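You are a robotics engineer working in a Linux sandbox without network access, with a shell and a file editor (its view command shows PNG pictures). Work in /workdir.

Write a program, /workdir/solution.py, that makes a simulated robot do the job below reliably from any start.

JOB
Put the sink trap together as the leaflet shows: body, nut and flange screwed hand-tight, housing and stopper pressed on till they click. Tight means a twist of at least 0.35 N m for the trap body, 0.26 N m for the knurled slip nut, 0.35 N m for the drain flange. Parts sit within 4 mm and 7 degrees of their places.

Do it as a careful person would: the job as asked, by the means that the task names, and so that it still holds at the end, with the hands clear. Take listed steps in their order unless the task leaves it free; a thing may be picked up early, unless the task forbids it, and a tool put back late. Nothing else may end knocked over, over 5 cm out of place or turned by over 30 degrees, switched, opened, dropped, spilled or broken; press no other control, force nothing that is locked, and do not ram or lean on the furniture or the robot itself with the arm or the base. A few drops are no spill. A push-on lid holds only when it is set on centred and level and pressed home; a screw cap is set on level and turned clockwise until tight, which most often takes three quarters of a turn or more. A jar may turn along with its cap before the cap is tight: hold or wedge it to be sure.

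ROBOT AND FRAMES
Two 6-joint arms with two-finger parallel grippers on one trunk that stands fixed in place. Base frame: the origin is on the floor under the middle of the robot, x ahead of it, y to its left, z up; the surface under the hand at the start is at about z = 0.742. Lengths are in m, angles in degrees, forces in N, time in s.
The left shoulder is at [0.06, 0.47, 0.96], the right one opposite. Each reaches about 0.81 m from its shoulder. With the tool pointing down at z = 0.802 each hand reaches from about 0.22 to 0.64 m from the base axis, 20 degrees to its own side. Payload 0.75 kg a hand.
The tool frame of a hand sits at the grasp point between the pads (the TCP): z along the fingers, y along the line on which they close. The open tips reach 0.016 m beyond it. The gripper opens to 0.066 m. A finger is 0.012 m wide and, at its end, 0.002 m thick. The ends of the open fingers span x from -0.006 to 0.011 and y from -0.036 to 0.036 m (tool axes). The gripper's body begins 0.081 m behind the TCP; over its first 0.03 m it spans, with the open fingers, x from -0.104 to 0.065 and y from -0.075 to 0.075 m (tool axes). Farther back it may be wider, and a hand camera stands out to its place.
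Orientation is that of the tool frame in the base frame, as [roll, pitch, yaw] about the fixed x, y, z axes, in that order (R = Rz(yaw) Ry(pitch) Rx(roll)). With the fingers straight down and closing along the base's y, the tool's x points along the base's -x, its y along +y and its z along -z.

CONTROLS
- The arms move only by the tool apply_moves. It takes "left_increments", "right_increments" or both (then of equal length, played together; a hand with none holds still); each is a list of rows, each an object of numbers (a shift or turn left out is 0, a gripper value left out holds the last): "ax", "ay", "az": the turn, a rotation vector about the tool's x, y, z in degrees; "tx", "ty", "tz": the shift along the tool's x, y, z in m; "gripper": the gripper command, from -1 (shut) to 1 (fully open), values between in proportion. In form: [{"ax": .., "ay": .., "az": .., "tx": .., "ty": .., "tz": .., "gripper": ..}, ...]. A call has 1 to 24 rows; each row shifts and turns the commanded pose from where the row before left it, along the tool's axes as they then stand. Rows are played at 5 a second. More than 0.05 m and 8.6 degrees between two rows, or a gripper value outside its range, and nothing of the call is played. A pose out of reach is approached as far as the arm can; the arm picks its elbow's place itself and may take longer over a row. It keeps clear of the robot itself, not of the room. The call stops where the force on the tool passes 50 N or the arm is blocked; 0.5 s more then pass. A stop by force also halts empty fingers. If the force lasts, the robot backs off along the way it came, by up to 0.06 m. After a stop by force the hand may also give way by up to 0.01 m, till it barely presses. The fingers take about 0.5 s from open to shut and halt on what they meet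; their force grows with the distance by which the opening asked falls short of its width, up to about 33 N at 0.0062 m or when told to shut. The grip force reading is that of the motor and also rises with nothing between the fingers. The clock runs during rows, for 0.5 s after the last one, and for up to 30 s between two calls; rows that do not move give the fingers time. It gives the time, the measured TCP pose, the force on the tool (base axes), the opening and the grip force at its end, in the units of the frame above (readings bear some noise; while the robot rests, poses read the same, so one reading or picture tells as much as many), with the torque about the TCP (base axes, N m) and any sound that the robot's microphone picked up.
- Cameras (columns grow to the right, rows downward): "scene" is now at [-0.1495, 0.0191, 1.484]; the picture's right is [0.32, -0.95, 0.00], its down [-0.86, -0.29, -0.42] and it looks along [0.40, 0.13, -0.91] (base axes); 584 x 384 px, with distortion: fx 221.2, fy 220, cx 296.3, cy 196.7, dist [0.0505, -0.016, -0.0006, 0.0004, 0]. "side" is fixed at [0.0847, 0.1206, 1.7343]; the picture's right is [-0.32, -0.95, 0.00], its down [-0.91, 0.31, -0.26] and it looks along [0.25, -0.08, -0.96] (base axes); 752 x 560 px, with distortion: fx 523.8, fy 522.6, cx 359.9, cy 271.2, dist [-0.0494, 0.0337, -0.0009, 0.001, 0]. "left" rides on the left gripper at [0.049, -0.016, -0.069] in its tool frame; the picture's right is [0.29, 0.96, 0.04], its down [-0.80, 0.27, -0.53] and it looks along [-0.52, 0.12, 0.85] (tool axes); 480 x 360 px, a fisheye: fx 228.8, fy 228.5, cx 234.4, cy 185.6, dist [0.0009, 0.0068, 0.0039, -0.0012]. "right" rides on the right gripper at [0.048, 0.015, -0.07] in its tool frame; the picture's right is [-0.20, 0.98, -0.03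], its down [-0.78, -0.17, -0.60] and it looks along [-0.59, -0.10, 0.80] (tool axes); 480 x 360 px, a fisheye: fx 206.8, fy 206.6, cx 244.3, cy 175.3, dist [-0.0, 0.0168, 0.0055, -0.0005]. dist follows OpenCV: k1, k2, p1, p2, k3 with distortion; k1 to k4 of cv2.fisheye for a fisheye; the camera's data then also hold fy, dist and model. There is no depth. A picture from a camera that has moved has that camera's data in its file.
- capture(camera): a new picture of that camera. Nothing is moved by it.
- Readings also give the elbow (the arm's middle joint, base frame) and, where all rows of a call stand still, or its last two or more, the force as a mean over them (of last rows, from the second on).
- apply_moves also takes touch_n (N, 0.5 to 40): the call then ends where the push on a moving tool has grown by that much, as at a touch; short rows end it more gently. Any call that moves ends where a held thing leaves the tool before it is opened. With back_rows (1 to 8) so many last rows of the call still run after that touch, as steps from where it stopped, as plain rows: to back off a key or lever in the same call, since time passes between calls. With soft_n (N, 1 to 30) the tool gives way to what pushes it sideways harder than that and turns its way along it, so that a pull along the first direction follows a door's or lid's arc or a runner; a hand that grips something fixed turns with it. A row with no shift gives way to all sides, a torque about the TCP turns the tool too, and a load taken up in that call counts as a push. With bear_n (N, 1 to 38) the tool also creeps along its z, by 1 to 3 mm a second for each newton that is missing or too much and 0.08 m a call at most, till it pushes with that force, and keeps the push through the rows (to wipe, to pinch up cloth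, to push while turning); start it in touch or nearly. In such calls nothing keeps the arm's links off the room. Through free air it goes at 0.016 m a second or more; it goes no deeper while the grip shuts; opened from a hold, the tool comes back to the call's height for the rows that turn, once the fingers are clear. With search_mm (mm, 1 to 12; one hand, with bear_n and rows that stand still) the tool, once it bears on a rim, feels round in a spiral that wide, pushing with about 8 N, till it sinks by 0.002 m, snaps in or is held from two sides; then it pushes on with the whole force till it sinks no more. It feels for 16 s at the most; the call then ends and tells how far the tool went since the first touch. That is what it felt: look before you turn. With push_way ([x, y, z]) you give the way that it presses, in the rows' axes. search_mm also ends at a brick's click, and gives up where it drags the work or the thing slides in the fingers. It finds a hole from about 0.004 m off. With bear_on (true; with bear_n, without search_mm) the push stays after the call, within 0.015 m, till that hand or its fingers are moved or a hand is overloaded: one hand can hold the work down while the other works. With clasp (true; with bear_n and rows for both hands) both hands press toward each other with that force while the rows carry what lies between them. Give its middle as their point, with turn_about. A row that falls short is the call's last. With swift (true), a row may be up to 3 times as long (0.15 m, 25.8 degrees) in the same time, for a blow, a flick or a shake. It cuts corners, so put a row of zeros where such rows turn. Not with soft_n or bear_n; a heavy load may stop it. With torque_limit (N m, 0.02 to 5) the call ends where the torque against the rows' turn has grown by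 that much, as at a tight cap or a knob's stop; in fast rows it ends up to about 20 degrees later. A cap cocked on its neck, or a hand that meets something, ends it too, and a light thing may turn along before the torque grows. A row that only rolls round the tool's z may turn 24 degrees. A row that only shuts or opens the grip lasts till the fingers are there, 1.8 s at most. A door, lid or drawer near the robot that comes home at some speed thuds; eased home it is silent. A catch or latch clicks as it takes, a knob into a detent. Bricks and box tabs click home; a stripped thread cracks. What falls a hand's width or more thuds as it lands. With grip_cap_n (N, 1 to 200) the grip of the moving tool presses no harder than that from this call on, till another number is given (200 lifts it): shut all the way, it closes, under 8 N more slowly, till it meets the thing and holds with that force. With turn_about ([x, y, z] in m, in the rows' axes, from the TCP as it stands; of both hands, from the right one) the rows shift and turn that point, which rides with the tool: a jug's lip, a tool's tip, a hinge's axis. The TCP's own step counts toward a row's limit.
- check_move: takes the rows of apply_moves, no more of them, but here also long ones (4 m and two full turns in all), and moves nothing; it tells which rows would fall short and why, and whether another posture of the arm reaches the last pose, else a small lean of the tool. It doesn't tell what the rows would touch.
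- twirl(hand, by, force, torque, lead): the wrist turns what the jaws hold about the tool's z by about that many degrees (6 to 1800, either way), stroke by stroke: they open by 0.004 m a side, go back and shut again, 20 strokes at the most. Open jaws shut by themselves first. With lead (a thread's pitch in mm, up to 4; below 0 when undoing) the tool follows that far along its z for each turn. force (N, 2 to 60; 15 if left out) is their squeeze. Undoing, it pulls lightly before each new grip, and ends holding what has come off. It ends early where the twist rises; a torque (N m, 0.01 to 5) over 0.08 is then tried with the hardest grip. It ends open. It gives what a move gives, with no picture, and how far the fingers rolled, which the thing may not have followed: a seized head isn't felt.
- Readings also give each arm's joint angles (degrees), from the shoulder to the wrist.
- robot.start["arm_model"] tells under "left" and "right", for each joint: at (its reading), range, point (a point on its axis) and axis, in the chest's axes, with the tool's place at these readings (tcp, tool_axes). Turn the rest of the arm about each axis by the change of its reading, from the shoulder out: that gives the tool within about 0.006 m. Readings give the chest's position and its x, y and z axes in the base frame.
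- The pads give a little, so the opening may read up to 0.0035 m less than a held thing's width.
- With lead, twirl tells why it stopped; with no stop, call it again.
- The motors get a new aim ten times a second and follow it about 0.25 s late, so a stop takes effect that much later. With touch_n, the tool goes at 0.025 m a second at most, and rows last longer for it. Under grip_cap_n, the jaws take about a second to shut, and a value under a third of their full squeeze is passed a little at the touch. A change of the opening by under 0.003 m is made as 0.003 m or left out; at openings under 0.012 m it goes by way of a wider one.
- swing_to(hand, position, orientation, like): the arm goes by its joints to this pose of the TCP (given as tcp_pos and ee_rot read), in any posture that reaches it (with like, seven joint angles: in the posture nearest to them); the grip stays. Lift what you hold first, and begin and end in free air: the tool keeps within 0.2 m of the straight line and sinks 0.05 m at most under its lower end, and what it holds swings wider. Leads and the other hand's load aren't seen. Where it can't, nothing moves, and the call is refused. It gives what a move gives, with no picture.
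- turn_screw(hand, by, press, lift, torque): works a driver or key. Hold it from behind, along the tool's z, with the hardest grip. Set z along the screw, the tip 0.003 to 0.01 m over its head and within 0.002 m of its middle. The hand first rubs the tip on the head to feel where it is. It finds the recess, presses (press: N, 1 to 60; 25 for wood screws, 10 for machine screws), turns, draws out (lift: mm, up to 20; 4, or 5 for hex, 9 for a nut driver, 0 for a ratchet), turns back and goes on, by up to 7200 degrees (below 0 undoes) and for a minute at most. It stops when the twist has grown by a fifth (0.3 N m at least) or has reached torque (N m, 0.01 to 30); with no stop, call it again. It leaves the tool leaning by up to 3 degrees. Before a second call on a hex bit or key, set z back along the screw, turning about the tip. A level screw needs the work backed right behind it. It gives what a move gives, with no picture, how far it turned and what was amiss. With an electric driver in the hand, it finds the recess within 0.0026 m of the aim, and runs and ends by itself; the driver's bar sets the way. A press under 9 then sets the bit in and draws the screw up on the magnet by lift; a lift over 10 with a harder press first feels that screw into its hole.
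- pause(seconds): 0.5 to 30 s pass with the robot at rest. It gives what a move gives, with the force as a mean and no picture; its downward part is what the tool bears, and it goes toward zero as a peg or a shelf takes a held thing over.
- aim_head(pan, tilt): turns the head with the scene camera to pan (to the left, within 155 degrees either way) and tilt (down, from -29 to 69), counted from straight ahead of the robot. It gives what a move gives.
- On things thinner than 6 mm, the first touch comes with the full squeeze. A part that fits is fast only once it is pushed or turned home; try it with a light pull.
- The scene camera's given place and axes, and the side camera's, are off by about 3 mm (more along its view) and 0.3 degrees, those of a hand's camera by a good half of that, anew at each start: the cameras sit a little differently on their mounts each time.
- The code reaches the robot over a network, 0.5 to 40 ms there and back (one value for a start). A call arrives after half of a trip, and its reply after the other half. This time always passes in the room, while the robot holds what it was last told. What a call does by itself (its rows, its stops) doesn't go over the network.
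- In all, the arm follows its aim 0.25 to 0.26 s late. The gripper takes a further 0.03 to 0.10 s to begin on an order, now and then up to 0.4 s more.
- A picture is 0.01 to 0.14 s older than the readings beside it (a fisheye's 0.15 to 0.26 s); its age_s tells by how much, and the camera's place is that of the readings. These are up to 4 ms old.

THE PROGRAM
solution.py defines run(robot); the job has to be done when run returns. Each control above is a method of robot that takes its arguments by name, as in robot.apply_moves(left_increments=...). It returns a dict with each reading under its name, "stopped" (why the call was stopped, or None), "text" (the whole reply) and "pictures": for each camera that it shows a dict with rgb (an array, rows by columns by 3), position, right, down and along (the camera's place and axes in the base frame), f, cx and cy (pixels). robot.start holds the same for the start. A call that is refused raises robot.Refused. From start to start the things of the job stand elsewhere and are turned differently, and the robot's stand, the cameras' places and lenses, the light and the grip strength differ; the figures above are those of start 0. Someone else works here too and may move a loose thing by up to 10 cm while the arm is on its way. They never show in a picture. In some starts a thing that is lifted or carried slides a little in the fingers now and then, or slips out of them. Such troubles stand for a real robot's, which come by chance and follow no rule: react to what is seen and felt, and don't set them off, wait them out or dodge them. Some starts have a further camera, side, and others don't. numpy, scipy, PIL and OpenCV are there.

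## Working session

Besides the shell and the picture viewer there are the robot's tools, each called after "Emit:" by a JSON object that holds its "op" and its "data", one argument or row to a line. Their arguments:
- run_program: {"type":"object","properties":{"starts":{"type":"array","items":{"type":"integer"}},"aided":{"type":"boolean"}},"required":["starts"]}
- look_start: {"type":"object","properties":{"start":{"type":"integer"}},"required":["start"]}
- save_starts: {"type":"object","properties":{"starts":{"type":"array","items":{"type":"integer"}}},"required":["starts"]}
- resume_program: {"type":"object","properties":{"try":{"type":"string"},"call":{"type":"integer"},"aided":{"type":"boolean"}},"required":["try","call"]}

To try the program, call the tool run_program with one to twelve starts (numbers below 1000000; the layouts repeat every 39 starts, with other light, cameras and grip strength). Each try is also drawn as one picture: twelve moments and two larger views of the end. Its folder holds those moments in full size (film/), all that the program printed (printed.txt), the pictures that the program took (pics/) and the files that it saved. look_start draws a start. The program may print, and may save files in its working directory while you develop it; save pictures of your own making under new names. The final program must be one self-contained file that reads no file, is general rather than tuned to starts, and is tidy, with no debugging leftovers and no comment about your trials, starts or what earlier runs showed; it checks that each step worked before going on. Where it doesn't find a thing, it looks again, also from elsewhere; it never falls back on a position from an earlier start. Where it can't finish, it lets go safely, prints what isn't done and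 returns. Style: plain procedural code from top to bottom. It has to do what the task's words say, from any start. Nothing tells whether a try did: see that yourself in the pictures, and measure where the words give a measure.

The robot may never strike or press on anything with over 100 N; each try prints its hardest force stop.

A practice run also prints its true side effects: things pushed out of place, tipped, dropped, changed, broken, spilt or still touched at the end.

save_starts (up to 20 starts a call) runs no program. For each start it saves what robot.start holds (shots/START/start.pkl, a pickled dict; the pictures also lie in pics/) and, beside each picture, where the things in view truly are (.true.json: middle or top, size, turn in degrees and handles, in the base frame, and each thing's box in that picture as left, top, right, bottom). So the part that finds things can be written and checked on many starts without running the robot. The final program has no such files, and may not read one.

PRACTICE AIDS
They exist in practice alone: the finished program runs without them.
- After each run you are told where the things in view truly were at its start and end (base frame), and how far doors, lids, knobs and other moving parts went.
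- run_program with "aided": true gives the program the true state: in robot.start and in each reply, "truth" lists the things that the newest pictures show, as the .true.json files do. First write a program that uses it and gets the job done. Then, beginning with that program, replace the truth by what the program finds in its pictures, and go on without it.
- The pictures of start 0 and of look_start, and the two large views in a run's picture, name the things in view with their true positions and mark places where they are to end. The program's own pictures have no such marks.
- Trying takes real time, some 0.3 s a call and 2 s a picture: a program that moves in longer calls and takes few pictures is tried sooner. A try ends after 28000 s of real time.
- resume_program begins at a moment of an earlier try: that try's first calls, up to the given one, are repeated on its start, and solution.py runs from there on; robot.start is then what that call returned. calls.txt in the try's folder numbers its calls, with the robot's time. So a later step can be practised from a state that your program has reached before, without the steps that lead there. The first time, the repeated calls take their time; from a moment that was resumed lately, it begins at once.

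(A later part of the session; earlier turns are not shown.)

Emit:
{"op": "resume_program", "data": {
  "try": "014_start2",
  "call": 179,
  "aided": true
}}

```text
start 2: the program crashed; ended at 234 s after 25 calls; force stops 0; side effects: trap body is still touched; picture: runs/017_start2/film.png
truly, at the start (base frame, m): trap cup middle [0.419, -0.024, 0.779], turned -100.0 degrees; hair strainer middle [0.484, -0.032, 0.781], turned 93.0 degrees; black gasket middle [0.4, 0.291, 0.76], turned -69.0 degrees; inlet pipe middle [0.552, 0.211, 0.791], turned -22.0 degrees; blue slip washer middle [0.393, 0.201, 0.762], turned 109.0 degrees; red basin seal middle [0.385, 0.122, 0.762], turned -94.0 degrees; trap body middle [0.345, -0.085, 0.781], turned -104.0 degrees; knurled slip nut middle [0.561, 0.022, 0.761], turned 38.0 degrees; brass drain housing middle [0.553, -0.133, 0.772], turned 160.0 degrees; drain flange middle [0.487, -0.179, 0.762], turned -21.0 degrees; pop-up stopper middle [0.271, -0.243, 0.76], turned -157.0 degrees; plumbing board middle [0.442, -0.003, 0.752], turned -94.0 degrees; sink trap leaflet middle [0.754, -0.028, 0.878], turned -91.0 degrees
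truly, at the end (base frame, m): trap cup middle [0.418, -0.017, 0.779], turned 150.0 degrees; hair strainer middle [0.419, -0.017, 0.789], turned -21.0 degrees; black gasket middle [0.419, -0.016, 0.802], turned -154.0 degrees; inlet pipe middle [0.552, 0.211, 0.791], turned -22.0 degrees; blue slip washer middle [0.393, 0.201, 0.762], turned 109.0 degrees; red basin seal middle [0.385, 0.122, 0.762], turned -94.0 degrees; trap body middle [0.429, -0.015, 0.833], turned -81.0 degrees; knurled slip nut middle [0.561, 0.022, 0.761], turned 38.0 degrees; brass drain housing middle [0.553, -0.133, 0.772], turned 160.0 degrees; drain flange middle [0.487, -0.179, 0.762], turned -21.0 degrees; pop-up stopper middle [0.271, -0.243, 0.76], turned -157.0 degrees; plumbing board middle [0.442, -0.003, 0.752], turned -94.0 degrees; sink trap leaflet middle [0.754, -0.028, 0.878], turned -91.0 degrees
ap 40.0 gf 30.1 F [ 0.20  0.50  2.10] M [-0.09  0.08  0.00] dq [ 0.17 -0.69  0.58 -0.23 -0.77  0.19] 
195 z 46 at [  0.40   0.93  48.48] tip [422.38 -22.76 100.27] gap 39.8 gf 30.0 F [ 1.60  2.70  6.10] M [-0.05  0.13  0.01] dq [ 0.02 -0.75  0.01  0.15 -0.29  0.04] 
  true cup [417.00 -23.00 751.57] yaw -101.0 tilt 1 @ 196
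  true body [  0.59   0.49  49.19] yaw 38.0 tilt 1 @ 196
  true gasket [  0.00   0.00  46.30] yaw -45.0 tilt 1 @ 196
checkpoint 196
197 roll -133 tip [418.21 -18.58 100.28] gap 39.8 gf 29.9 F [-0.80  1.60  2.40] M [ 0.20 -0.04  0.06] dq [-0.56 -0.54  0.08 -0.36 -0.06  0.68] 
198 roll -114 tip [416.97 -16.92 100.20] gap 39.8 gf 30.1 F [-6.10 -2.90  1.70] M [ 0.37 -0.11  0.07] dq [-0.77 -0.67  0.30 -0.48  0.01  0.89] 
199 roll -93 tip [418.59 -18.53 100.39] gap 39.8 gf 30.3 F [ 0.30  3.60  0.90] M [ 0.12 -0.05  0.06] dq [-0.70 -0.68  0.36 -0.17  0.04  0.66] 
  true cup [413.00 -17.00 751.57] yaw -158.0 tilt 0 @ 200
  true body [ 1.08 -0.04 49.19] yaw -21.0 tilt 0 @ 200
201 roll -74 tip [421.97 -19.13 100.16] gap 39.8 gf 29.9 F [-5.00 -7.20  2.10] M [-0.01 -0.02  0.13] dq [ 0.09 -0.32 -0.41  0.10  0.12  0.74] 
202 roll -55 tip [421.95 -17.92 100.06] gap 39.8 gf 29.1 F [-4.90 -6.40  2.10] M [ 0.05 -0.03  0.12] dq [-0.11 -0.37 -0.33 -0.06  0.01  0.96] 
203 roll -35 tip [422.69 -17.71  99.98] gap 39.6 gf 29.6 F [-6.50 -6.90  2.60] M [ 0.22 -0.02  0.08] dq [-0.24 -0.80  0.48 -0.15 -0.55  0.84] 
  true cup [418.00 -17.00 751.57] yaw 150.0 tilt 0 @ 204
  true body [  0.35   0.30  49.19] yaw -81.0 tilt 0 @ 204
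Traceback (most recent call last):
  File "solution.py", line 1041, in run
    for k in range(5): twist(job,R,base,60,20,3); snap(job,R); tell(job,'cup','body')
                       ~~~~~^^^^^^^^^^^^^^^^^^^^
  File "solution.py", line 1034, in twist
    q=solve(arm,swung(T,about(2,-step*k*DEG),base[:3,3]),q); J=jacobian(arm,q,base[:3,3]); arm.side=np.array([0,1,0,0,0,np.sign(step)])
                                                               ~~~~~~~~^^^^^^^^^^^^^^^^^^
  File "solution.py", line 124, in jacobian
    _, axes, points = chain(arm, q)
                      ~~~~~^^^^^^^^
  File "solution.py", line 112, in chain
    waist = about(2, q[0])
                     ~^^^
TypeError: 'NoneType' object is not subscriptable
```

```bash
cd /workdir && head -10 runs/017_start2/printed.txt | cut -c1-190
```

```text
184 target cup score 0.44 moved [ 0.78  0.67  1.64] tilt [-0.05  0.01] z 0.1
184 held body score 0.40 moved [-1.48 -0.37  0.04] tilt [ -9.11 -11.47] z 71.2
191 z 54 at [  0.50   0.64  53.93] tip [422.64 -23.36 106.01] gap 40.0 gf 29.5 F [-4.10 -5.50 -1.40] M [ 0.09 -0.12 -0.02] dq [ 0.08 -0.60 -0.79 -0.25  0.37  0.16] 
192 z 52 at [  0.26   0.03  54.00] tip [422.43 -23.81 106.08] gap 40.0 gf 30.1 F [-3.70 -4.70 -0.70] M [ 0.16 -0.08  0.00] dq [ 0.15 -0.56 -0.45 -0.32  0.02  0.20] 
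193 z 50 at [ 0.20 -0.00 53.89] tip [422.42 -23.81 105.97] gap 40.0 gf 29.6 F [-3.20 -4.70  1.40] M [ 0.03 -0.01  0.01] dq [ 0.19 -0.59 -0.01 -0.33 -0.54  0.21] 
194 z 48 at [  1.44   1.07  53.81] tip [423.51 -22.80 105.89] gap 40.0 gf 30.1 F [ 0.20  0.50  2.10] M [-0.09  0.08  0.00] dq [ 0.17 -0.69  0.58 -0.23 -0.77  0.19] 
195 z 46 at [  0.40   0.93  48.48] tip [422.38 -22.76 100.27] gap 39.8 gf 30.0 F [ 1.60  2.70  6.10] M [-0.05  0.13  0.01] dq [ 0.02 -0.75  0.01  0.15 -0.29  0.04] 
  true cup [417.00 -23.00 751.57] yaw -101.0 tilt 1 @ 196
  true body [  0.59   0.49  49.19] yaw 38.0 tilt 1 @ 196
  true gasket [  0.00   0.00  46.30] yaw -45.0 tilt 1 @ 196
```

```bash
cd /workdir && ls && ls src dev tmp runs && wc -l src/* dev/*.py tmp/x0.py && cat build.sh && cat src/00_head.py src/10_math.py src/20_arm.py
```

```text
__pycache__
build.sh
dev
pics
runs
shots
solution.py
src
start0
tmp
dev:
ba.py
cam.py
cmds.py
harn.py
harness.py
kin0.py
lib.py
logger.py
looks.py
mont.py
off.py
plot.py

runs:
003_start15
004_start0
005_start1
006_start1
007_start1
008_start0
008_start15
008_start2
008_start3
008_start5
008_start8
009_start2
010_start2
011_start2
012_start2
013_start2
014_start2
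015_start2
016_start2
017_start2

src:
00_head.py
10_math.py
20_arm.py
30_cam.py
35_calib.py
40_parts.py
50_survey.py
60_moves.py
70_look.py

tmp:
a.png
a1.py
a2.py
b.png
ba1.py
ba2.pkl
ba2.py
ba3.pkl
ba3.py
ba4.pkl
ba4.py
ba5.py
c.png
c1.py
c2.py
cal_8_0.pkl
cal_8_15.pkl
cal_8_2.pkl
cal_8_3.pkl
cal_8_5.pkl
cal_8_8.pkl
cent.pkl
e1.py
e10.py
e2.py
e3.py
e4.py
e5.py
e6.py
e7.py
e8.py
e9.py
f1.py
g1.py
g2.py
g3.py
g4.py
g5.py
g6.py
k1.py
k2.py
leaf.py
m.png
m2.png
pnp.py
sz.py
tab.py
tab2.py
x0.py
    13 src/00_head.py
    73 src/10_math.py
   187 src/20_arm.py
    58 src/30_cam.py
   152 src/35_calib.py
   197 src/40_parts.py
    31 src/50_survey.py
   102 src/60_moves.py
    42 src/70_look.py
    36 dev/ba.py
    38 dev/cam.py
    21 dev/cmds.py
    44 dev/harn.py
    43 dev/harness.py
    54 dev/kin0.py
   855 dev/lib.py
    27 dev/logger.py
    18 dev/looks.py
    13 dev/mont.py
    54 dev/off.py
    14 dev/plot.py
   111 tmp/x0.py
  2183 total
#!/bin/bash
# build.sh            -> final solution.py ; build.sh test.py -> solution.py with logger and a test's run()
cd /workdir
cat src/*.py > dev/lib.py; (echo "from lib import *"; cat dev/harness.py) > dev/harn.py
if [ -z "$1" ]; then cp dev/lib.py solution.py; else cat dev/lib.py dev/logger.py dev/harness.py "$@" > solution.py; fi
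python3 -m py_compile solution.py
"""Put the sink trap together with two soft arms and the cameras on their hands."""
from types import SimpleNamespace as Record

import cv2
import numpy as np
from scipy import sparse
from scipy.optimize import linear_sum_assignment
from scipy.sparse.csgraph import connected_components
from scipy.spatial.transform import Rotation

MM = 0.001
DEG = np.pi / 180
UP = np.array([0.0, 0.0, 1.0])


# ---------------------------------------------------------------- poses

def unit(v):
    v = np.asarray(v, float)
    return v / (np.linalg.norm(v, axis=-1, keepdims=True) + 1e-12)


def length(v):
    return np.linalg.norm(v, axis=-1)


def turn(vector):
    return Rotation.from_rotvec(vector).as_matrix()


def turn_vector(matrix):
    return Rotation.from_matrix(matrix).as_rotvec()


def about(axis, angle):
    """Rotation about x (0), y (1) or z (2)."""
    i, j = (axis + 1) % 3, (axis + 2) % 3
    matrix = np.eye(3)
    matrix[i, i] = matrix[j, j] = np.cos(angle)
    matrix[j, i] = np.sin(angle)
    matrix[i, j] = -matrix[j, i]
    return matrix


def angle_between(a, b):
    return np.arctan2(length(np.cross(a, b)), np.dot(a, b))


def turn_onto(a, b):
    """The shortest rotation that takes direction a to direction b."""
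    return turn(unit(np.cross(a, b)) * angle_between(a, b))


def wrap(angle):
    return (angle + np.pi) % (2 * np.pi) - np.pi


def heading(angle):
    return np.array([np.cos(angle), np.sin(angle), 0.0])


def pose(rotation, position):
    matrix = np.eye(4)
    matrix[:3, :3], matrix[:3, 3] = rotation, position
    return matrix


def inverse(frame):
    return pose(frame[:3, :3].T, -frame[:3, :3].T @ frame[:3, 3])


def apply(frame, points):
    return np.asarray(points) @ frame[:3, :3].T + frame[:3, 3]


def shifted(frame, shift):
    return pose(frame[:3, :3], frame[:3, 3] + shift)


def swung(frame, rotation, centre):
    """The frame after a rotation about a point."""
    return pose(rotation, centre - rotation @ centre) @ frame


def cross_matrix(v):
    return np.cross(np.eye(3), v[..., None, :])


# ---------------------------------------------------------------- arms

TOOL_IN_LINK = np.array([[0.0, 0, 1], [0, 1, 0], [-1, 0, 0]])
OPEN = 66 * MM


def make_arm(start, name):
    """Link lengths from the robot's own model; joint angles are counted right-handed on both arms."""
    model = start["arm_model"][name]
    point = np.array(model["point"])
    upper = point[3] - point[1]
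    mirror = np.sign(model["axis"][0][2])
    return Record(
        name=name, shoulder=point[1] + start["chest position"], upper=length(upper),
        crank=angle_between(UP, upper) - model["at"][1] * DEG, fore=length(point[5] - point[3]),
        hand=length(model["tcp"] - point[5]), sign=np.array([mirror, 1, 1, mirror, 1, mirror]),
        limits=np.delete(model["range"], 2, 0) * DEG, mount=None, errors=np.zeros(15),
        read=None, aim=None, gap=OPEN, force=None, moment=None, holds=None,
        side=np.zeros(6), bias=np.zeros(6), play=np.zeros(6))


def chain(arm, q):
    """Tool pose, joint axes and points on them, for true joint angles."""
    waist = about(2, q[0])
    elbow = arm.shoulder + arm.upper * (waist @ about(1, q[1] + arm.crank))[:, 2]
    fore = waist @ about(1, q[1] + q[2] - np.pi / 2) @ about(0, q[3])
    wrist = elbow + arm.fore * fore[:, 0]
    link = fore @ about(1, q[4]) @ about(0, q[5])
    axes = np.array([UP, waist[:, 1], waist[:, 1], fore[:, 0], fore[:, 1], link[:, 0]])
    points = np.array([arm.shoulder, arm.shoulder, elbow, wrist, wrist, wrist])
    return pose(link @ TOOL_IN_LINK, wrist + arm.hand * link[:, 0]), axes, points


def jacobian(arm, q, point):
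    """Shift of a point that rides on the tool, and the tool's turn, for each joint."""
    _, axes, points = chain(arm, q)
    return np.vstack([np.cross(axes, point - points).T, axes.T])


def solve(arm, tool, near=None):
    """True joint angles for a tool pose, or None where the arm can't take it with room to spare."""
    reach = tool[:3, 3] - arm.hand * tool[:3, 2] - arm.shoulder
    span = length(reach)
    if not 0.15 < span < arm.upper + arm.fore - 0.012:
        return None
    waist = np.arctan2(reach[1], reach[0])
    slope = np.arccos(reach[2] / span)
    upper = slope - np.arccos((arm.upper ** 2 + span ** 2 - arm.fore ** 2) / (2 * arm.upper * span))
    fore = slope + np.arccos((arm.fore ** 2 + span ** 2 - arm.upper ** 2) / (2 * arm.fore * span))
    wrist = (about(2, waist) @ about(1, fore - np.pi / 2)).T @ tool[:3, :3] @ TOOL_IN_LINK.T
    options = []
    for flip in (1, -1):
        q = np.array([waist, upper - arm.crank, fore - upper + arm.crank,
                      np.arctan2(flip * wrist[1, 0], -flip * wrist[2, 0]),
                      flip * np.arccos(np.clip(wrist[0, 0], -1, 1)),
                      np.arctan2(flip * wrist[0, 1], flip * wrist[0, 2])])
        options.append((abs(q[3] - (0 if near is None else near[3])), flip, q))
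    q = min(options)[2]
    motor = q - arm.errors[:6]
    return q if np.all((motor > arm.limits[:, 0] + 3 * DEG) & (motor < arm.limits[:, 1] - 3 * DEG)) else None


def levers(arm, q):
    """How far the arm's weight hangs out from the shoulder, the elbow and the wrist."""
    hand = arm.hand * (np.sin(q[1] + q[2]) * np.cos(q[4]) + np.cos(q[1] + q[2]) * np.sin(q[4]) * np.cos(q[3]))
    fore = arm.fore * np.sin(q[1] + q[2]) + 0.35 * hand
    return np.array([0, 1.6 * arm.upper * np.sin(q[1] + arm.crank) + fore, fore, 0, hand, 0])


def joint_errors(arm, q):
    """Matrix from the joints' zero errors and the links' bending to true minus read angles."""
    return np.hstack([np.eye(6), np.diag(levers(arm, q))[:, [1, 2, 4]]])


def true_angles(arm, read=None):
    read = arm.read if read is None else read
    return read + joint_errors(arm, read) @ arm.errors[:9]


def tool_pose(arm, read=None):
    return chain(arm, true_angles(arm, read))[0]


def read_pose(reply, name):
    return pose(Rotation.from_euler("xyz", reply[name + "_ee_rot"], degrees=True).as_matrix(),
                reply[name + "_tcp_pos"])


def take_readings(job, reply):
    """Keep what a reply tells. The tool's position sharpens the coarser joint readings."""
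    job.reply = reply
    for arm in job.arms:
        q = np.delete(reply[arm.name + "_joint angles"], 2) * DEG * arm.sign
        tool, told = chain(arm, q)[0], read_pose(reply, arm.name)
        weight = np.repeat([15.0, 1.0], 3)
        miss = np.r_[told[:3, 3] - tool[:3, 3], turn_vector(told[:3, :3] @ tool[:3, :3].T)] * weight
        slope = jacobian(arm, q, tool[:3, 3]) * weight[:, None]
        arm.read = q + np.linalg.solve(slope.T @ slope + np.eye(6), slope.T @ miss)
        arm.gap = reply[arm.name + "_finger_gap"]
        arm.force = np.array(reply.get(arm.name + "_mean force", reply[arm.name + "_wrist_force"]))
        arm.moment = np.array(reply[arm.name + "_moment"])
    return reply


def lead(arm, q):
    """How far the motors' aim must lie beyond the true angles q, against sag and friction."""
    lever = levers(arm, q)
    friction = (np.array([0.12, 0, 0.4, 0.13, 0.17, 0.25]) + lever * [0, 1.3, 0, 0, 0, 0]) * DEG + arm.play
    sag = lever * [0, 1.8, 1.6, 0, 1.0, 0] * DEG
    return arm.side * friction - sag + arm.bias - joint_errors(arm, q) @ arm.errors[:9]


def rows_between(arm, first, last):
    """Rows that take the commanded pose from one set of motor aims to the next."""
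    step = inverse(chain(arm, first)[0]) @ chain(arm, last)[0]
    spin = turn_vector(step[:3, :3]) / DEG
    if length(step[:3, 3]) > 0.048 or length(spin) > 8.5:
        middle = (first + last) / 2
        return rows_between(arm, first, middle) + rows_between(arm, middle, last)
    return [dict(zip(("tx", "ty", "tz", "ax", "ay", "az"), np.r_[step[:3, 3], spin].tolist()))]


def learn_lag(arm, goal):
    """Adapt the sag and friction figures to where a free move has ended."""
    miss = np.clip(goal - true_angles(arm), -DEG, DEG) * (abs(arm.side) > 0.99)
    arm.bias += 0.4 * miss
    arm.play = np.clip(arm.play + 0.15 * miss * arm.side, -0.1 * DEG * np.array([1, 4, 3, 1, 1, 1]), 0.6 * DEG)


def follow(job, arm, path, free=True, strain=None, rest=1, **options):
    """Run through true joint angles, one a row. strain: further motor aim for each row, to press with."""
    rows, before = [], true_angles(arm)
    for k, q in enumerate(path):
        arm.side = np.clip(arm.side + (q - before) / (0.08 * DEG), -1, 1)
        aim = q + lead(arm, q) + (0 if strain is None else strain[k])
        rows += rows_between(arm, arm.aim, aim)
        arm.aim, before = aim, q
    rows += [{"tz": 0.0}] * rest
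    for k in range(0, len(rows), 24):
        reply = take_readings(job, job.robot.apply_moves(**{arm.name + "_increments": rows[k:k + 24]}, **options))
        if reply["stopped"]:
            arm.aim = true_angles(arm) + lead(arm, true_angles(arm))
            return reply
    if free:
        learn_lag(arm, before)
    return reply


def swing(job, arm, q):
    """Go to joint angles by the robot's own joint move; this also makes the motors' aim known."""
    arm.side = np.clip(arm.side + (q - true_angles(arm)) / (0.08 * DEG), -1, 1)
    aim = q + lead(arm, q)
    tool = chain(arm, aim)[0]
    take_readings(job, job.robot.swing_to(
        hand=arm.name, position=tool[:3, 3].tolist(), like=np.insert(aim * arm.sign / DEG, 2, 0).tolist(),
        orientation=Rotation.from_matrix(tool[:3, :3]).as_euler("xyz", degrees=True).tolist()))
    arm.aim = aim


def line(arm, goal, step=15 * MM, start=None):
    """Joint angles along a straight move of the tool, or None if it leaves the arm's reach."""
    q = true_angles(arm) if start is None else start
    first = chain(arm, q)[0]
    shift, spin = goal[:3, 3] - first[:3, 3], turn_vector(goal[:3, :3] @ first[:3, :3].T)
    count = int(max(length(shift) / step, length(spin) / min(7 * DEG, step / 0.08))) + 1
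    path = []
    for part in np.arange(1, count + 1) / count:
        after = solve(arm, pose(turn(spin * part) @ first[:3, :3], first[:3, 3] + shift * part), q)
        if after is None or abs(after - q).max() > 40 * DEG:
            return None
        path.append(after)
        q = after
    return path


def glide(job, arm, goal, step=15 * MM, **options):
    path = line(arm, goal, step)
    if path is None:
        raise RuntimeError("a straight move is out of the %s arm's reach" % arm.name)
    return follow(job, arm, path, **options)


def set_fingers(job, arm, gap, **options):
    row = {"gripper": float(np.clip(2 * gap / OPEN - 1, -1, 1))}
    return take_readings(job, job.robot.apply_moves(**{arm.name + "_increments": [row]}, **options))
```

```bash
cd /workdir && cat src/30_cam.py src/35_calib.py
```

```text
# ---------------------------------------------------------------- cameras

def snap(job, arm):
    """Take a picture with a hand's camera and keep the readings that go with it."""
    lens = job.robot.capture(camera=arm.name)["pictures"][arm.name]
    told = pose(Rotation.from_matrix(np.array([lens["right"], lens["down"], lens["along"]]).T).as_matrix(),
                lens["position"])
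    arm.lens = lens
    if arm.mount is None:
        arm.mount = inverse(chain(arm, arm.read)[0]) @ told
    return Record(arm=arm, lens=lens, rgb=np.ascontiguousarray(lens["rgb"], np.uint8), gap=arm.gap,
                  reads={each.name: each.read.copy() for each in job.arms}, smooth=None, clear=None, maps={})


def camera_in_tool(arm):
    return pose(turn(arm.errors[12:]) @ arm.mount[:3, :3], arm.mount[:3, 3] + arm.errors[9:12])


def camera_pose(shot):
    return tool_pose(shot.arm, shot.reads[shot.arm.name]) @ camera_in_tool(shot.arm)


def to_pixels(lens, points):
    """Fisheye projection of points given in the camera's frame."""
    across = np.hypot(points[..., 0], points[..., 1]) + 1e-12
    angle = np.arctan2(across, points[..., 2])
    bent = angle * np.polyval(np.r_[lens["dist"][3::-1], 1], np.minimum(angle, 1.5) ** 2)
    return points[..., :2] * (bent / across)[..., None] * [lens["f"], lens["fy"]] + [lens["cx"], lens["cy"]]


def to_rays(lens, pixels):
    flat = (np.asarray(pixels, float) - [lens["cx"], lens["cy"]]) / [lens["f"], lens["fy"]]
    bent = angle = length(flat)[..., None]
    for _ in range(8):
        angle = bent / np.polyval(np.r_[lens["dist"][3::-1], 1], np.minimum(angle, 1.5) ** 2)
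    return np.concatenate([unit(flat) * np.sin(angle), np.cos(angle)], -1)


def project(shot, points):
    return to_pixels(shot.lens, apply(inverse(camera_pose(shot)), points))


def sample(image, pixels):
    """Image values at an array of pixel positions; zero outside the picture."""
    flat = pixels.reshape(-1, 2).astype(np.float32)
    grid = np.resize(flat, (len(flat) // 1024 + 1, 1024, 2))
    values = cv2.remap(image, grid, None, cv2.INTER_LINEAR)
    return values.reshape((-1,) + image.shape[2:])[:len(flat)].reshape(pixels.shape[:-1] + image.shape[2:])


def gaze_pose(arm, eye, target, ahead):
    """Tool pose that puts the camera at eye, with the target seen just past the fingertips."""
    camera = camera_in_tool(arm)[:3, 3]
    sight = unit([0.022, 0, 0.016] - camera)
    rotation = Rotation.align_vectors([unit(target - eye), ahead], [sight, [-1, 0, 0]], [np.inf, 1])[0].as_matrix()
    return pose(rotation, eye - rotation @ camera)


# ---------------------------------------------------------------- finding the arms' errors

PIXEL = 1 / 215.0
READ_NOISE = 0.03 * DEG
ERROR_SPREAD = np.r_[np.array([1.5, 1, 1, 3, 3, 3, 0.6, 0.8, 0.8]) * DEG, [2 * MM] * 3, [0.2 * DEG] * 3]


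def finger_hulls(gap):
    """Corners of the convex pieces that make up both fingers, in the tool's frame."""
    levels = np.array([(17, -1, 10, 3), (0, -9, 14, 9), (-56, -34, 28, 30), (-80, -34, 28, 36)]) * MM
    return [np.array([[x, side * (gap / 2 + y), z] for z, low, high, thick in levels[k:k + 2]
                      for x in (low, high) for y in (0, thick)]) for side in (-1, 1) for k in range(3)]


def paint_hull(mask, pixels):
    cv2.fillConvexPoly(mask, cv2.convexHull(np.round(pixels).astype(np.int32)), 0)


def clear_view(shot):
    """Mask of the picture without the fingers and the lens's dark rim."""
    if shot.clear is None:
        mask = np.zeros(shot.lens["rgb"].shape[:2], np.uint8)
        centre = np.array([shot.lens["cx"], shot.lens["cy"]])
        rim = to_pixels(shot.lens, np.array([np.sin(58 * DEG), 0, np.cos(58 * DEG)])) - centre
        cv2.circle(mask, np.round(centre).astype(int).tolist(), int(rim[0]), 1, -1)
        into_camera = inverse(camera_in_tool(shot.arm))
        for hull in finger_hulls(shot.gap):
            points = np.vstack([(hull[:, None] * k + hull * (1 - k)).reshape(-1, 3) for k in (0.25, 0.5)])
            paint_hull(mask, to_pixels(shot.lens, apply(into_camera, points)))
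        shot.clear = cv2.erode(mask, np.ones((5, 5)), borderValue=0)
    return shot.clear


def camera_slopes(job, shots):
    """How each camera shifts and turns with both arms' errors and with each picture's reading noise."""
    slopes = np.zeros((len(shots), 6, 30 + 6 * len(shots)))
    for k, shot in enumerate(shots):
        arm, read, first = shot.arm, shot.reads[shot.arm.name], 15 * (shot.arm is job.arms[1])
        joints = jacobian(arm, true_angles(arm, read), camera_pose(shot)[:3, 3])
        slopes[k, :, first:first + 9] = joints @ joint_errors(arm, read)
        slopes[k, :, first + 9:first + 15] = np.kron(np.eye(2), tool_pose(arm, read)[:3, :3])
        slopes[k, :, 30 + 6 * k:36 + 6 * k] = joints
    return slopes


def correct_arms(job, shots, change):
    for k, arm in enumerate(job.arms):
        arm.errors = arm.errors + change[15 * k:15 * k + 15]
    for shot, noise in zip(shots, change[30:].reshape(-1, 6)):
        shot.reads[shot.arm.name] += noise
        shot.clear = None


def match_features(shots):
    """Rays to distinct spots in all pictures, the picture of each, and the pairs that look alike."""
    sift = cv2.SIFT_create(1200, contrastThreshold=0.012, enable_precise_upscale=True)
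    rays, looks, pairs = [], [], []
    for shot in shots:
        spots, look = sift.detectAndCompute(cv2.cvtColor(shot.rgb, cv2.COLOR_RGB2GRAY), clear_view(shot))
        fine = np.array([spot.size < 10 for spot in spots])
        rays.append(to_rays(shot.lens, [spot.pt for spot in spots])[fine])
        looks.append(np.sqrt(look / look.sum(1, keepdims=True))[fine])
    first = np.cumsum([0] + [len(r) for r in rays])
    for i in range(len(shots)):
        for j in range(i):
            unlike = 1 - looks[i] @ looks[j].T
            mine, theirs = np.arange(len(unlike)), unlike.argmin(1)
            best, second = np.partition(unlike, 1, axis=1)[:, :2].T
            good = (unlike.argmin(0)[theirs] == mine) & (best < 0.65 * second)
            pairs.append(np.c_[first[i] + mine[good], first[j] + theirs[good]])
    return np.vstack(rays), np.repeat(np.arange(len(shots)), np.diff(first)), np.vstack(pairs)


def world_rays(shots, rays, picture):
    cameras = np.array([camera_pose(shot) for shot in shots])[picture]
    return cameras[:, :3, 3], np.einsum("nij,nj->ni", cameras[:, :3, :3], rays)


def make_rays_meet(job, shots, rays, picture, pairs):
    """First estimate of the arms' errors: matched rays have to cross. Returns the pairs that do."""
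    one, two = pairs.T
    spread = np.tile(ERROR_SPREAD, 2)
    for tolerance in np.geomspace(12, 0.6, 24):
        eyes, ways = world_rays(shots, rays, picture)
        a, b, base = ways[one], ways[two], eyes[two] - eyes[one]
        size = PIXEL * np.sqrt(length(np.cross(base, a)) ** 2 + length(np.cross(base, b)) ** 2 + 1e-4)
        normal = np.cross(a, b)
        miss = (normal * base).sum(1) / size
        cameras = camera_slopes(job, shots)[:, :, :30]
        slope = (np.einsum("ni,nij->nj", np.c_[-normal, np.cross(a, np.cross(b, base))], cameras[picture[one]])
                 + np.einsum("ni,nij->nj", np.c_[normal, np.cross(b, np.cross(base, a))], cameras[picture[two]]))
        slope /= size[:, None]
        weight = 0.1 / (tolerance ** 2 + miss ** 2)
        errors = np.concatenate([arm.errors for arm in job.arms])
        correct_arms(job, [], -np.linalg.solve((slope.T * weight) @ slope + np.diag(spread ** -2),
                                               slope.T @ (weight * miss) + errors / spread ** 2))
    return pairs[abs(miss) < 1.5]


def triangulate(eyes, ways, spot):
    """Where each spot's rays meet, each ray's miss in pixels, and how wide apart the spot's rays are."""
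    across = np.eye(3) - ways[:, :, None] * ways[:, None, :]
    miss = np.zeros(len(spot))
    for _ in range(8):
        weighted = across / (1 + miss ** 2)[:, None, None]
        normal, pull = np.zeros((spot.max() + 1, 3, 3)), np.zeros((spot.max() + 1, 3, 1))
        np.add.at(normal, spot, weighted)
        np.add.at(pull, spot, weighted @ eyes[:, :, None])
        points = np.linalg.solve(normal + 1e-12 * np.eye(3), pull)[:, :, 0]
        miss = length(unit(points[spot] - eyes) - ways) / PIXEL
    values = abs(np.linalg.eigvalsh(normal)) + 1e-20
    return points, miss, np.sqrt(values[:, 0] / values[:, 2])


def calibrate(job, shots):
    """Bundle adjustment of the joints' and camera mounts' errors on spots that several pictures share."""
    rays, picture, pairs = match_features(shots)
    pairs = make_rays_meet(job, shots, rays, picture, pairs)
    links = sparse.coo_matrix((np.ones(len(pairs)), pairs.T), (len(rays),) * 2)
    spot = connected_components(links, directed=False)[1]
    points, miss, width = triangulate(*world_rays(shots, rays, picture), spot)
    keep = (miss < 2.5) & (width[spot] > 0.03)
    keep &= np.bincount(spot, keep)[spot] >= 3
    rays, picture = rays[keep], picture[keep]
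    used, spot = np.unique(spot[keep], return_inverse=True)
    points, rows = points[used], np.arange(len(rays) + 1)
    spread = np.r_[np.tile(ERROR_SPREAD, 2), np.full(6 * len(shots), READ_NOISE)]
    total = np.r_[job.arms[0].errors, job.arms[1].errors, np.zeros(6 * len(shots))]
    for _ in range(15):
        eyes, ways = world_rays(shots, rays, picture)
        seen, far = unit(points[spot] - eyes), length(points[spot] - eyes)
        miss = length(seen - ways) / PIXEL
        weight = (1 / PIXEL / np.sqrt(0.1 + miss ** 2))[:, None, None]
        by_point = (np.eye(3) - seen[:, :, None] * seen[:, None, :]) / far[:, None, None] * weight
        by_camera = np.concatenate([-by_point, cross_matrix(ways) * weight], 2)
        cameras = sparse.bsr_matrix((by_camera, picture, rows), (3 * len(rays), 6 * len(shots))).tocsr()
        spots = sparse.bsr_matrix((by_point, spot, rows), (3 * len(rays), 3 * len(points))).tocsr()
        firmness = np.zeros((len(points), 3, 3)) + 10 * np.eye(3)
        np.add.at(firmness, spot, by_point.transpose(0, 2, 1) @ by_point)
        give = sparse.block_diag(np.linalg.inv(firmness)).tocsr()
        residual, coupling = ((seen - ways) * weight[:, 0]).ravel(), cameras.T @ spots
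        slopes = camera_slopes(job, shots).reshape(6 * len(shots), -1)
        normal = slopes.T @ (cameras.T @ cameras - coupling @ give @ coupling.T).toarray() @ slopes
        pull = slopes.T @ (cameras.T @ residual - coupling @ (give @ (spots.T @ residual)))
        change = -np.linalg.solve(normal + np.diag(spread ** -2), pull + total / spread ** 2)
        points -= (give @ (spots.T @ residual + coupling.T @ (slopes @ change))).reshape(-1, 3)
        total += change
        correct_arms(job, shots, change)
    return Record(points=points, miss=np.median(miss), count=np.bincount(picture, miss < 0.7, len(shots)),
                  firmness=normal + np.diag(spread ** -2))
```

```bash
cd /workdir && cat src/40_parts.py src/50_survey.py
```

```text
# ---------------------------------------------------------------- parts

# Each part is a stack of tubes, in mm at the nominal size:
# inner radius, outer radius, bottom, top, and the bevels of the top's inner and outer edge.
SHAPES = {
    "cup": [(18.8, 27, 1, 40, 0, 0), (18.8, 22.5, 40, 52, 0.7, 0.8)],
    "strainer": [(14, 17.2, 0, 17.5, 0, 0), (0, 2.5, 17.5, 41.5, 0, 0), (0, 6.4, 41.5, 55.3, 0, 0)],
    "gasket": [(23.2, 27, 0, 3, 0, 0)],
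    "body": [(16.5, 27, 0, 44, 0, 3.7), (16.5, 20, 44, 56, 0.7, 0.8)],
    "pipe": [(13, 16, 0, 75, 0.6, 0.6)],
    "washer": [(16.7, 19.5, 0, 6, 0, 0)],
    "nut": [(16.4, 24.8, 0, 18, 0, 1.1)],
    "housing": [(16.4, 20, 0, 16, 0, 0), (16.4, 26.7, 16, 33, 0, 0), (16.4, 19.7, 33, 39, 0.7, 0.7)],
    "seal": [(20.5, 27, 0, 7, 0, 0)],
    "flange": [(12.5, 16, 0, 13.5, 0, 0), (12.5, 29, 13.5, 21, 1, 1)],
    "stopper": [(0, 11.8, 0, 17, 0, 0), (0, 23.8, 17, 24, 0, 0)],
}
RINGS = ("gasket", "washer", "seal")
EDGE_STEPS = np.arange(-12, 12.1, 0.5)


def make_part(name, frame):
    """frame: the middle of the part's underside, in the base frame or, while a hand holds it, in the tool's."""
    return Record(name=name, shape=np.array(SHAPES[name]) * MM, frame=frame, hand=None)


def carrier_of(part, shot=None):
    return np.eye(4) if part.hand is None else tool_pose(part.hand, shot and shot.reads[part.hand.name])


def place_of(part, shot=None):
    return carrier_of(part, shot) @ part.frame


def behind(tubes, points, eye):
    """Which of the points the tubes hide from the eye; all in the tubes' frame."""
    solids = np.vstack([tubes[:, :4] - tubes[:, 5:] * [0, 0, 0, 1], tubes[:, :4] + tubes[:, [4, 5, 5, 5]] * [1, -1, 0, 0]])
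    inner, outer, low, high = (solids + np.array([1, -1, 1, -1]) * 0.15 * MM).T[:, :, None]
    way = eye - points + 1e-9
    ends = np.sort(np.clip([(low - points[:, 2]) / way[:, 2], (high - points[:, 2]) / way[:, 2]], 0, 1), 0)
    closest = np.clip(-(points * way)[:, :2].sum(1) / (way ** 2)[:, :2].sum(1), *ends)
    radius = length(points[:, :2] + np.array([*ends, closest])[..., None] * way[:, :2])
    return np.any((ends[1] > ends[0]) & (radius[2] < outer) & (radius.max(0) > inner), 0)


def rims(part):
    """Radius and height of the circular edges that show on a part, at the nominal size."""
    if part.name in RINGS:
        return np.array([(r, z) for r in part.shape[0, :2] for z in (0.5 * MM, part.shape[0, 3] - 0.4 * MM)])
    found = set()
    for inner, _, _, high, bevel, _ in part.shape[part.shape[:, 0] > 0][-1:]:
        found |= {(inner + bevel, high), (inner, high - bevel)}
    for _, outer, low, high, _, bevel in part.shape:
        found |= {(outer, low), (outer, high - bevel), (outer - bevel, high)}
    return np.array(sorted(found))


def outline(job, part, eye, spacing):
    """Points on the rims and flanks that the eye sees, and the way the outline runs there."""
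    tubes, points, ways = part.shape * job.scale, [], []
    for radius, z in rims(part) * job.scale:
        angle = np.linspace(0, 2 * np.pi, int(2 * np.pi * radius / spacing), endpoint=False)
        points.append(np.c_[radius * np.cos(angle), radius * np.sin(angle), z + 0 * angle])
        ways.append(np.c_[-np.sin(angle), np.cos(angle), 0 * angle])
    for _, outer, low, high, _, bevel in tubes[tubes[:, 1] < 0.7 * length(eye[:2])]:
        z = np.arange(low + spacing / 2, high - bevel, spacing)[:, None]
        for side in (-1, 1):
            points.append(outer * heading(np.arctan2(eye[1], eye[0]) + side * np.arccos(outer / length(eye[:2])))
                          + z * UP)
            ways.append(UP + 0 * z)
    points, ways = np.vstack(points), np.vstack(ways)
    seen = ~behind(tubes, points, eye)
    return points[seen], ways[seen]


def contrast(shot):
    """The picture, smoothed a little, on a scale on which its grain is about the same everywhere."""
    if shot.smooth is None:
        shot.smooth = cv2.GaussianBlur(np.sqrt(shot.rgb.astype(np.float32) + 20), (0, 0), 0.7)
    return shot.smooth


def edge_map(shot, blur):
    """Which way the picture's edges run, as the cosine and sine of twice the angle; strong ones count no more."""
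    if blur not in shot.maps:
        x, y = (cv2.Scharr(contrast(shot), cv2.CV_32F, k, 1 - k, scale=1 / 32) for k in (1, 0))
        power = (x * x + y * y).sum(2)
        level = 0.5 * power + cv2.GaussianBlur(power, (0, 0), 1.5) + 0.1
        field = np.dstack([(y * y - x * x).sum(2), -2 * (x * y).sum(2)]) * (clear_view(shot) / level)[..., None]
        shot.maps[blur] = cv2.GaussianBlur(field, (0, 0), blur)
    return shot.maps[blur]


def in_sight(job, shot, part, others, spacing):
    """The part's outline in the base frame, without what the fingers and other parts hide."""
    frame, eye = place_of(part, shot), camera_pose(shot)[:3, 3]
    points, ways = outline(job, part, apply(inverse(frame), eye), spacing)
    points = apply(frame, points)
    seen = sample(clear_view(shot), project(shot, points)) > 0
    for other in others:
        into = inverse(place_of(other, shot))
        apart = angle_between(-apply(into, eye), into[:3, :3] @ (frame[:3, 3] - eye))
        if other is not part and apart * length(apply(into, eye)) < 0.11:
            seen &= ~behind(other.shape * job.scale, apply(into, points), apply(into, eye))
    return points[seen], ways[seen] @ frame[:3, :3].T


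def edges_near(job, shot, part, others=(), spacing=2 * MM):
    """Follow a part's outline through a picture. Gives its points, how the picture's outline shifts
    crosswise when they move, and where and how strong the edges are that lie beside each."""
    points, ways = in_sight(job, shot, part, others, spacing)
    nudged = project(shot, points[:, None] + 0.1 * MM * np.eye(4, 3, -1))
    pixels, slope = nudged[:, 0], (nudged[:, 1:] - nudged[:, :1]) / (0.1 * MM)
    along = np.einsum("ni,nij->nj", ways, slope)
    across = unit(along)[:, ::-1] * [1, -1]
    grid = pixels[:, None] + across[:, None] * EDGE_STEPS[:, None]
    profile = sum(sample(contrast(shot), grid + k * spacing * along[:, None]) for k in (-0.33, 0, 0.33)) / 3
    step = length(profile[:, 2:] - profile[:, :-2])
    before, at, after = step[:, :-2], step[:, 1:-1], step[:, 2:]
    peak = (at > before) & (at >= after) & (sample(clear_view(shot), grid[:, 2:-2]) > 0)
    return Record(points=points, pixels=pixels, slope=np.einsum("nij,nj->ni", slope, across),
                  offset=EDGE_STEPS[2:-2] + peak * 0.25 * (after - before) / (abs(2 * at - before - after) + 1e-9),
                  strength=peak * at ** 2 / (at ** 2 + 0.6 ** 2), span=np.minimum(length(along) * spacing, 4))


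def likeness(edges, blur):
    """For each outline point: how well edges within blur pixels bear it out, and their mean offset."""
    weight = edges.strength * np.exp(-0.5 * (edges.offset / blur) ** 2)
    total = weight.sum(1)
    return np.minimum(total, 1), (weight * edges.offset).sum(1) / (total + 1e-9)


def try_shifts(job, shots, parts, others, shifts, blur=0.7, spacing=4 * MM):
    """How well the parts' outlines would lie on the pictures' edges after each of the shifts."""
    total, count = np.zeros(len(shifts)), 1
    for shot in shots:
        for part in parts:
            points, ways = in_sight(job, shot, part, others, spacing)
            along = unit(project(shot, points + 0.1 * MM * ways) - project(shot, points))
            wanted = np.c_[along[:, 0] ** 2 - along[:, 1] ** 2, 2 * along.prod(1)]
            carried = (place_of(part, shot) @ inverse(place_of(part, shots[0])))[:3, :3]
            found = sample(edge_map(shot, blur), project(shot, points + (shifts @ carried.T)[:, None]))
            total, count = total + np.einsum("nki,ki->n", found, wanted), count + len(points)
    return total / count


def lattice(reach, step):
    """Shifts in even steps, up to a reach along x, y and z."""
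    axes = [np.arange(-int(r / step), int(r / step) + 1) * step for r in reach]
    return np.stack(np.meshgrid(*axes, indexing="ij"), -1).reshape(-1, 3)


def move_parts(parts, move, shot=None):
    for part in parts:
        part.frame = inverse(carrier_of(part, shot)) @ move @ place_of(part, shot)


def rough_fit(job, shots, parts, others, wide, high):
    shifts = lattice((wide, wide, high), 1.2 * MM)
    move_parts(parts, pose(np.eye(3), shifts[try_shifts(job, shots, parts, others, shifts).argmax()]), shots[0])


def fit_parts(job, shots, parts, others=(), doubt=3 * MM, tilt=2 * DEG, size=1e-5):
    """Shift and tilt parts that hang together until their outlines lie on the pictures' edges.
    Returns the share of the outline that is borne out."""
    start = place_of(parts[0], shots[0])
    spread = np.r_[[3 * doubt] * 3, tilt, tilt, size, np.full(3 * len(shots), 0.3 * MM)]
    total, score = np.zeros(len(spread)), 0.0
    for reach in np.geomspace(doubt, 0.15 * MM, 14):
        normal, pull, borne, whole = np.diag(spread ** -2), -total / spread ** 2, 0, 1e-9
        frame = place_of(parts[0], shots[0])
        centre = apply(frame, parts[0].shape[-1, 3] * job.scale * UP)
        for k, shot in enumerate(shots):
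            carried = place_of(parts[0], shot) @ inverse(frame)
            for part in parts:
                edges = edges_near(job, shot, part, [*parts, *others])
                slope = edges.slope @ carried[:3, :3]
                lever = apply(inverse(carried), edges.points) - centre
                rows = np.zeros((len(slope), len(spread)))
                rows[:, :6] = np.c_[slope, np.cross(lever, slope) @ start[:3, :2], (lever * slope).sum(1)]
                rows[:, 6 + 3 * k:9 + 3 * k] = slope * (part.hand is not shot.arm)
                edges.offset = edges.offset - (rows[:, 6:] @ total[6:])[:, None]
                blur = np.clip(reach * length(slope), 0.6, 5)
                weight, offset = likeness(edges, blur[:, None])
                borne, whole = borne + weight @ edges.span, whole + edges.span.sum()
                weight = 0.05 * weight * edges.span / blur ** 2
                normal += (rows.T * weight) @ rows
                pull += rows.T @ (weight * offset)
        change = np.linalg.solve(normal, pull) * 1.3
        total += change
        job.scale *= 1 + change[5]
        move_parts(parts, shifted(swung(np.eye(4), turn(start[:3, :2] @ change[3:5]), centre),
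                                  change[:3] + change[5] * (frame[:3, 3] - centre)), shots[0])
        score = borne / whole
    return score


# ---------------------------------------------------------------- looking round

PARKED = np.array([5, 0, 85, 0, 90, 0]) * DEG
FINGERS_DOWN = np.diag([-1.0, 1.0, -1.0])


def survey_pose(arm, x, y, z, yaw, lean):
    """A pose on the arm's own side; yaw counts toward the other side, lean away from the shoulder."""
    side = np.sign(arm.shoulder[1])
    place = np.array([x, side * y, z])
    outward = unit((place - arm.shoulder) * [1, 1, 0])
    return pose(turn(np.cross(outward, UP) * lean * DEG) @ about(2, -side * yaw * DEG) @ FINGERS_DOWN, place)


def survey(job, arm):
    """Pictures of the board and the leaflet from many postures of one arm."""
    places = [(0.33, 0.38, 0.93, 10, 0), (0.28, 0.22, 0.91, 0, -12), (0.30, 0.06, 0.91, -10, -5),
              (0.42, 0.03, 0.90, 10, 8), (0.56, 0.06, 0.91, -40, 25), (0.52, 0.20, 0.90, 20, 0),
              (0.52, 0.34, 0.92, 70, -10), (0.42, 0.22, 0.89, 110, 0), (0.44, 0.15, 0.92, 185, 0),
              (0.40, 0.15, 0.89, -80, 0), (0.36, 0.12, 1.02, 15, 5), (0.50, 0.10, 0.92, 25, 35),
              (0.46, 0.02, 0.93, 40, 85), (0.38, -0.02, 0.94, 55, 80)]
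    shots = []
    for place in places:
        q = solve(arm, survey_pose(arm, *place))
        swing(job, arm, q)
        follow(job, arm, [q])
        shots.append(snap(job, arm))
    swing(job, arm, PARKED)
    return shots
```

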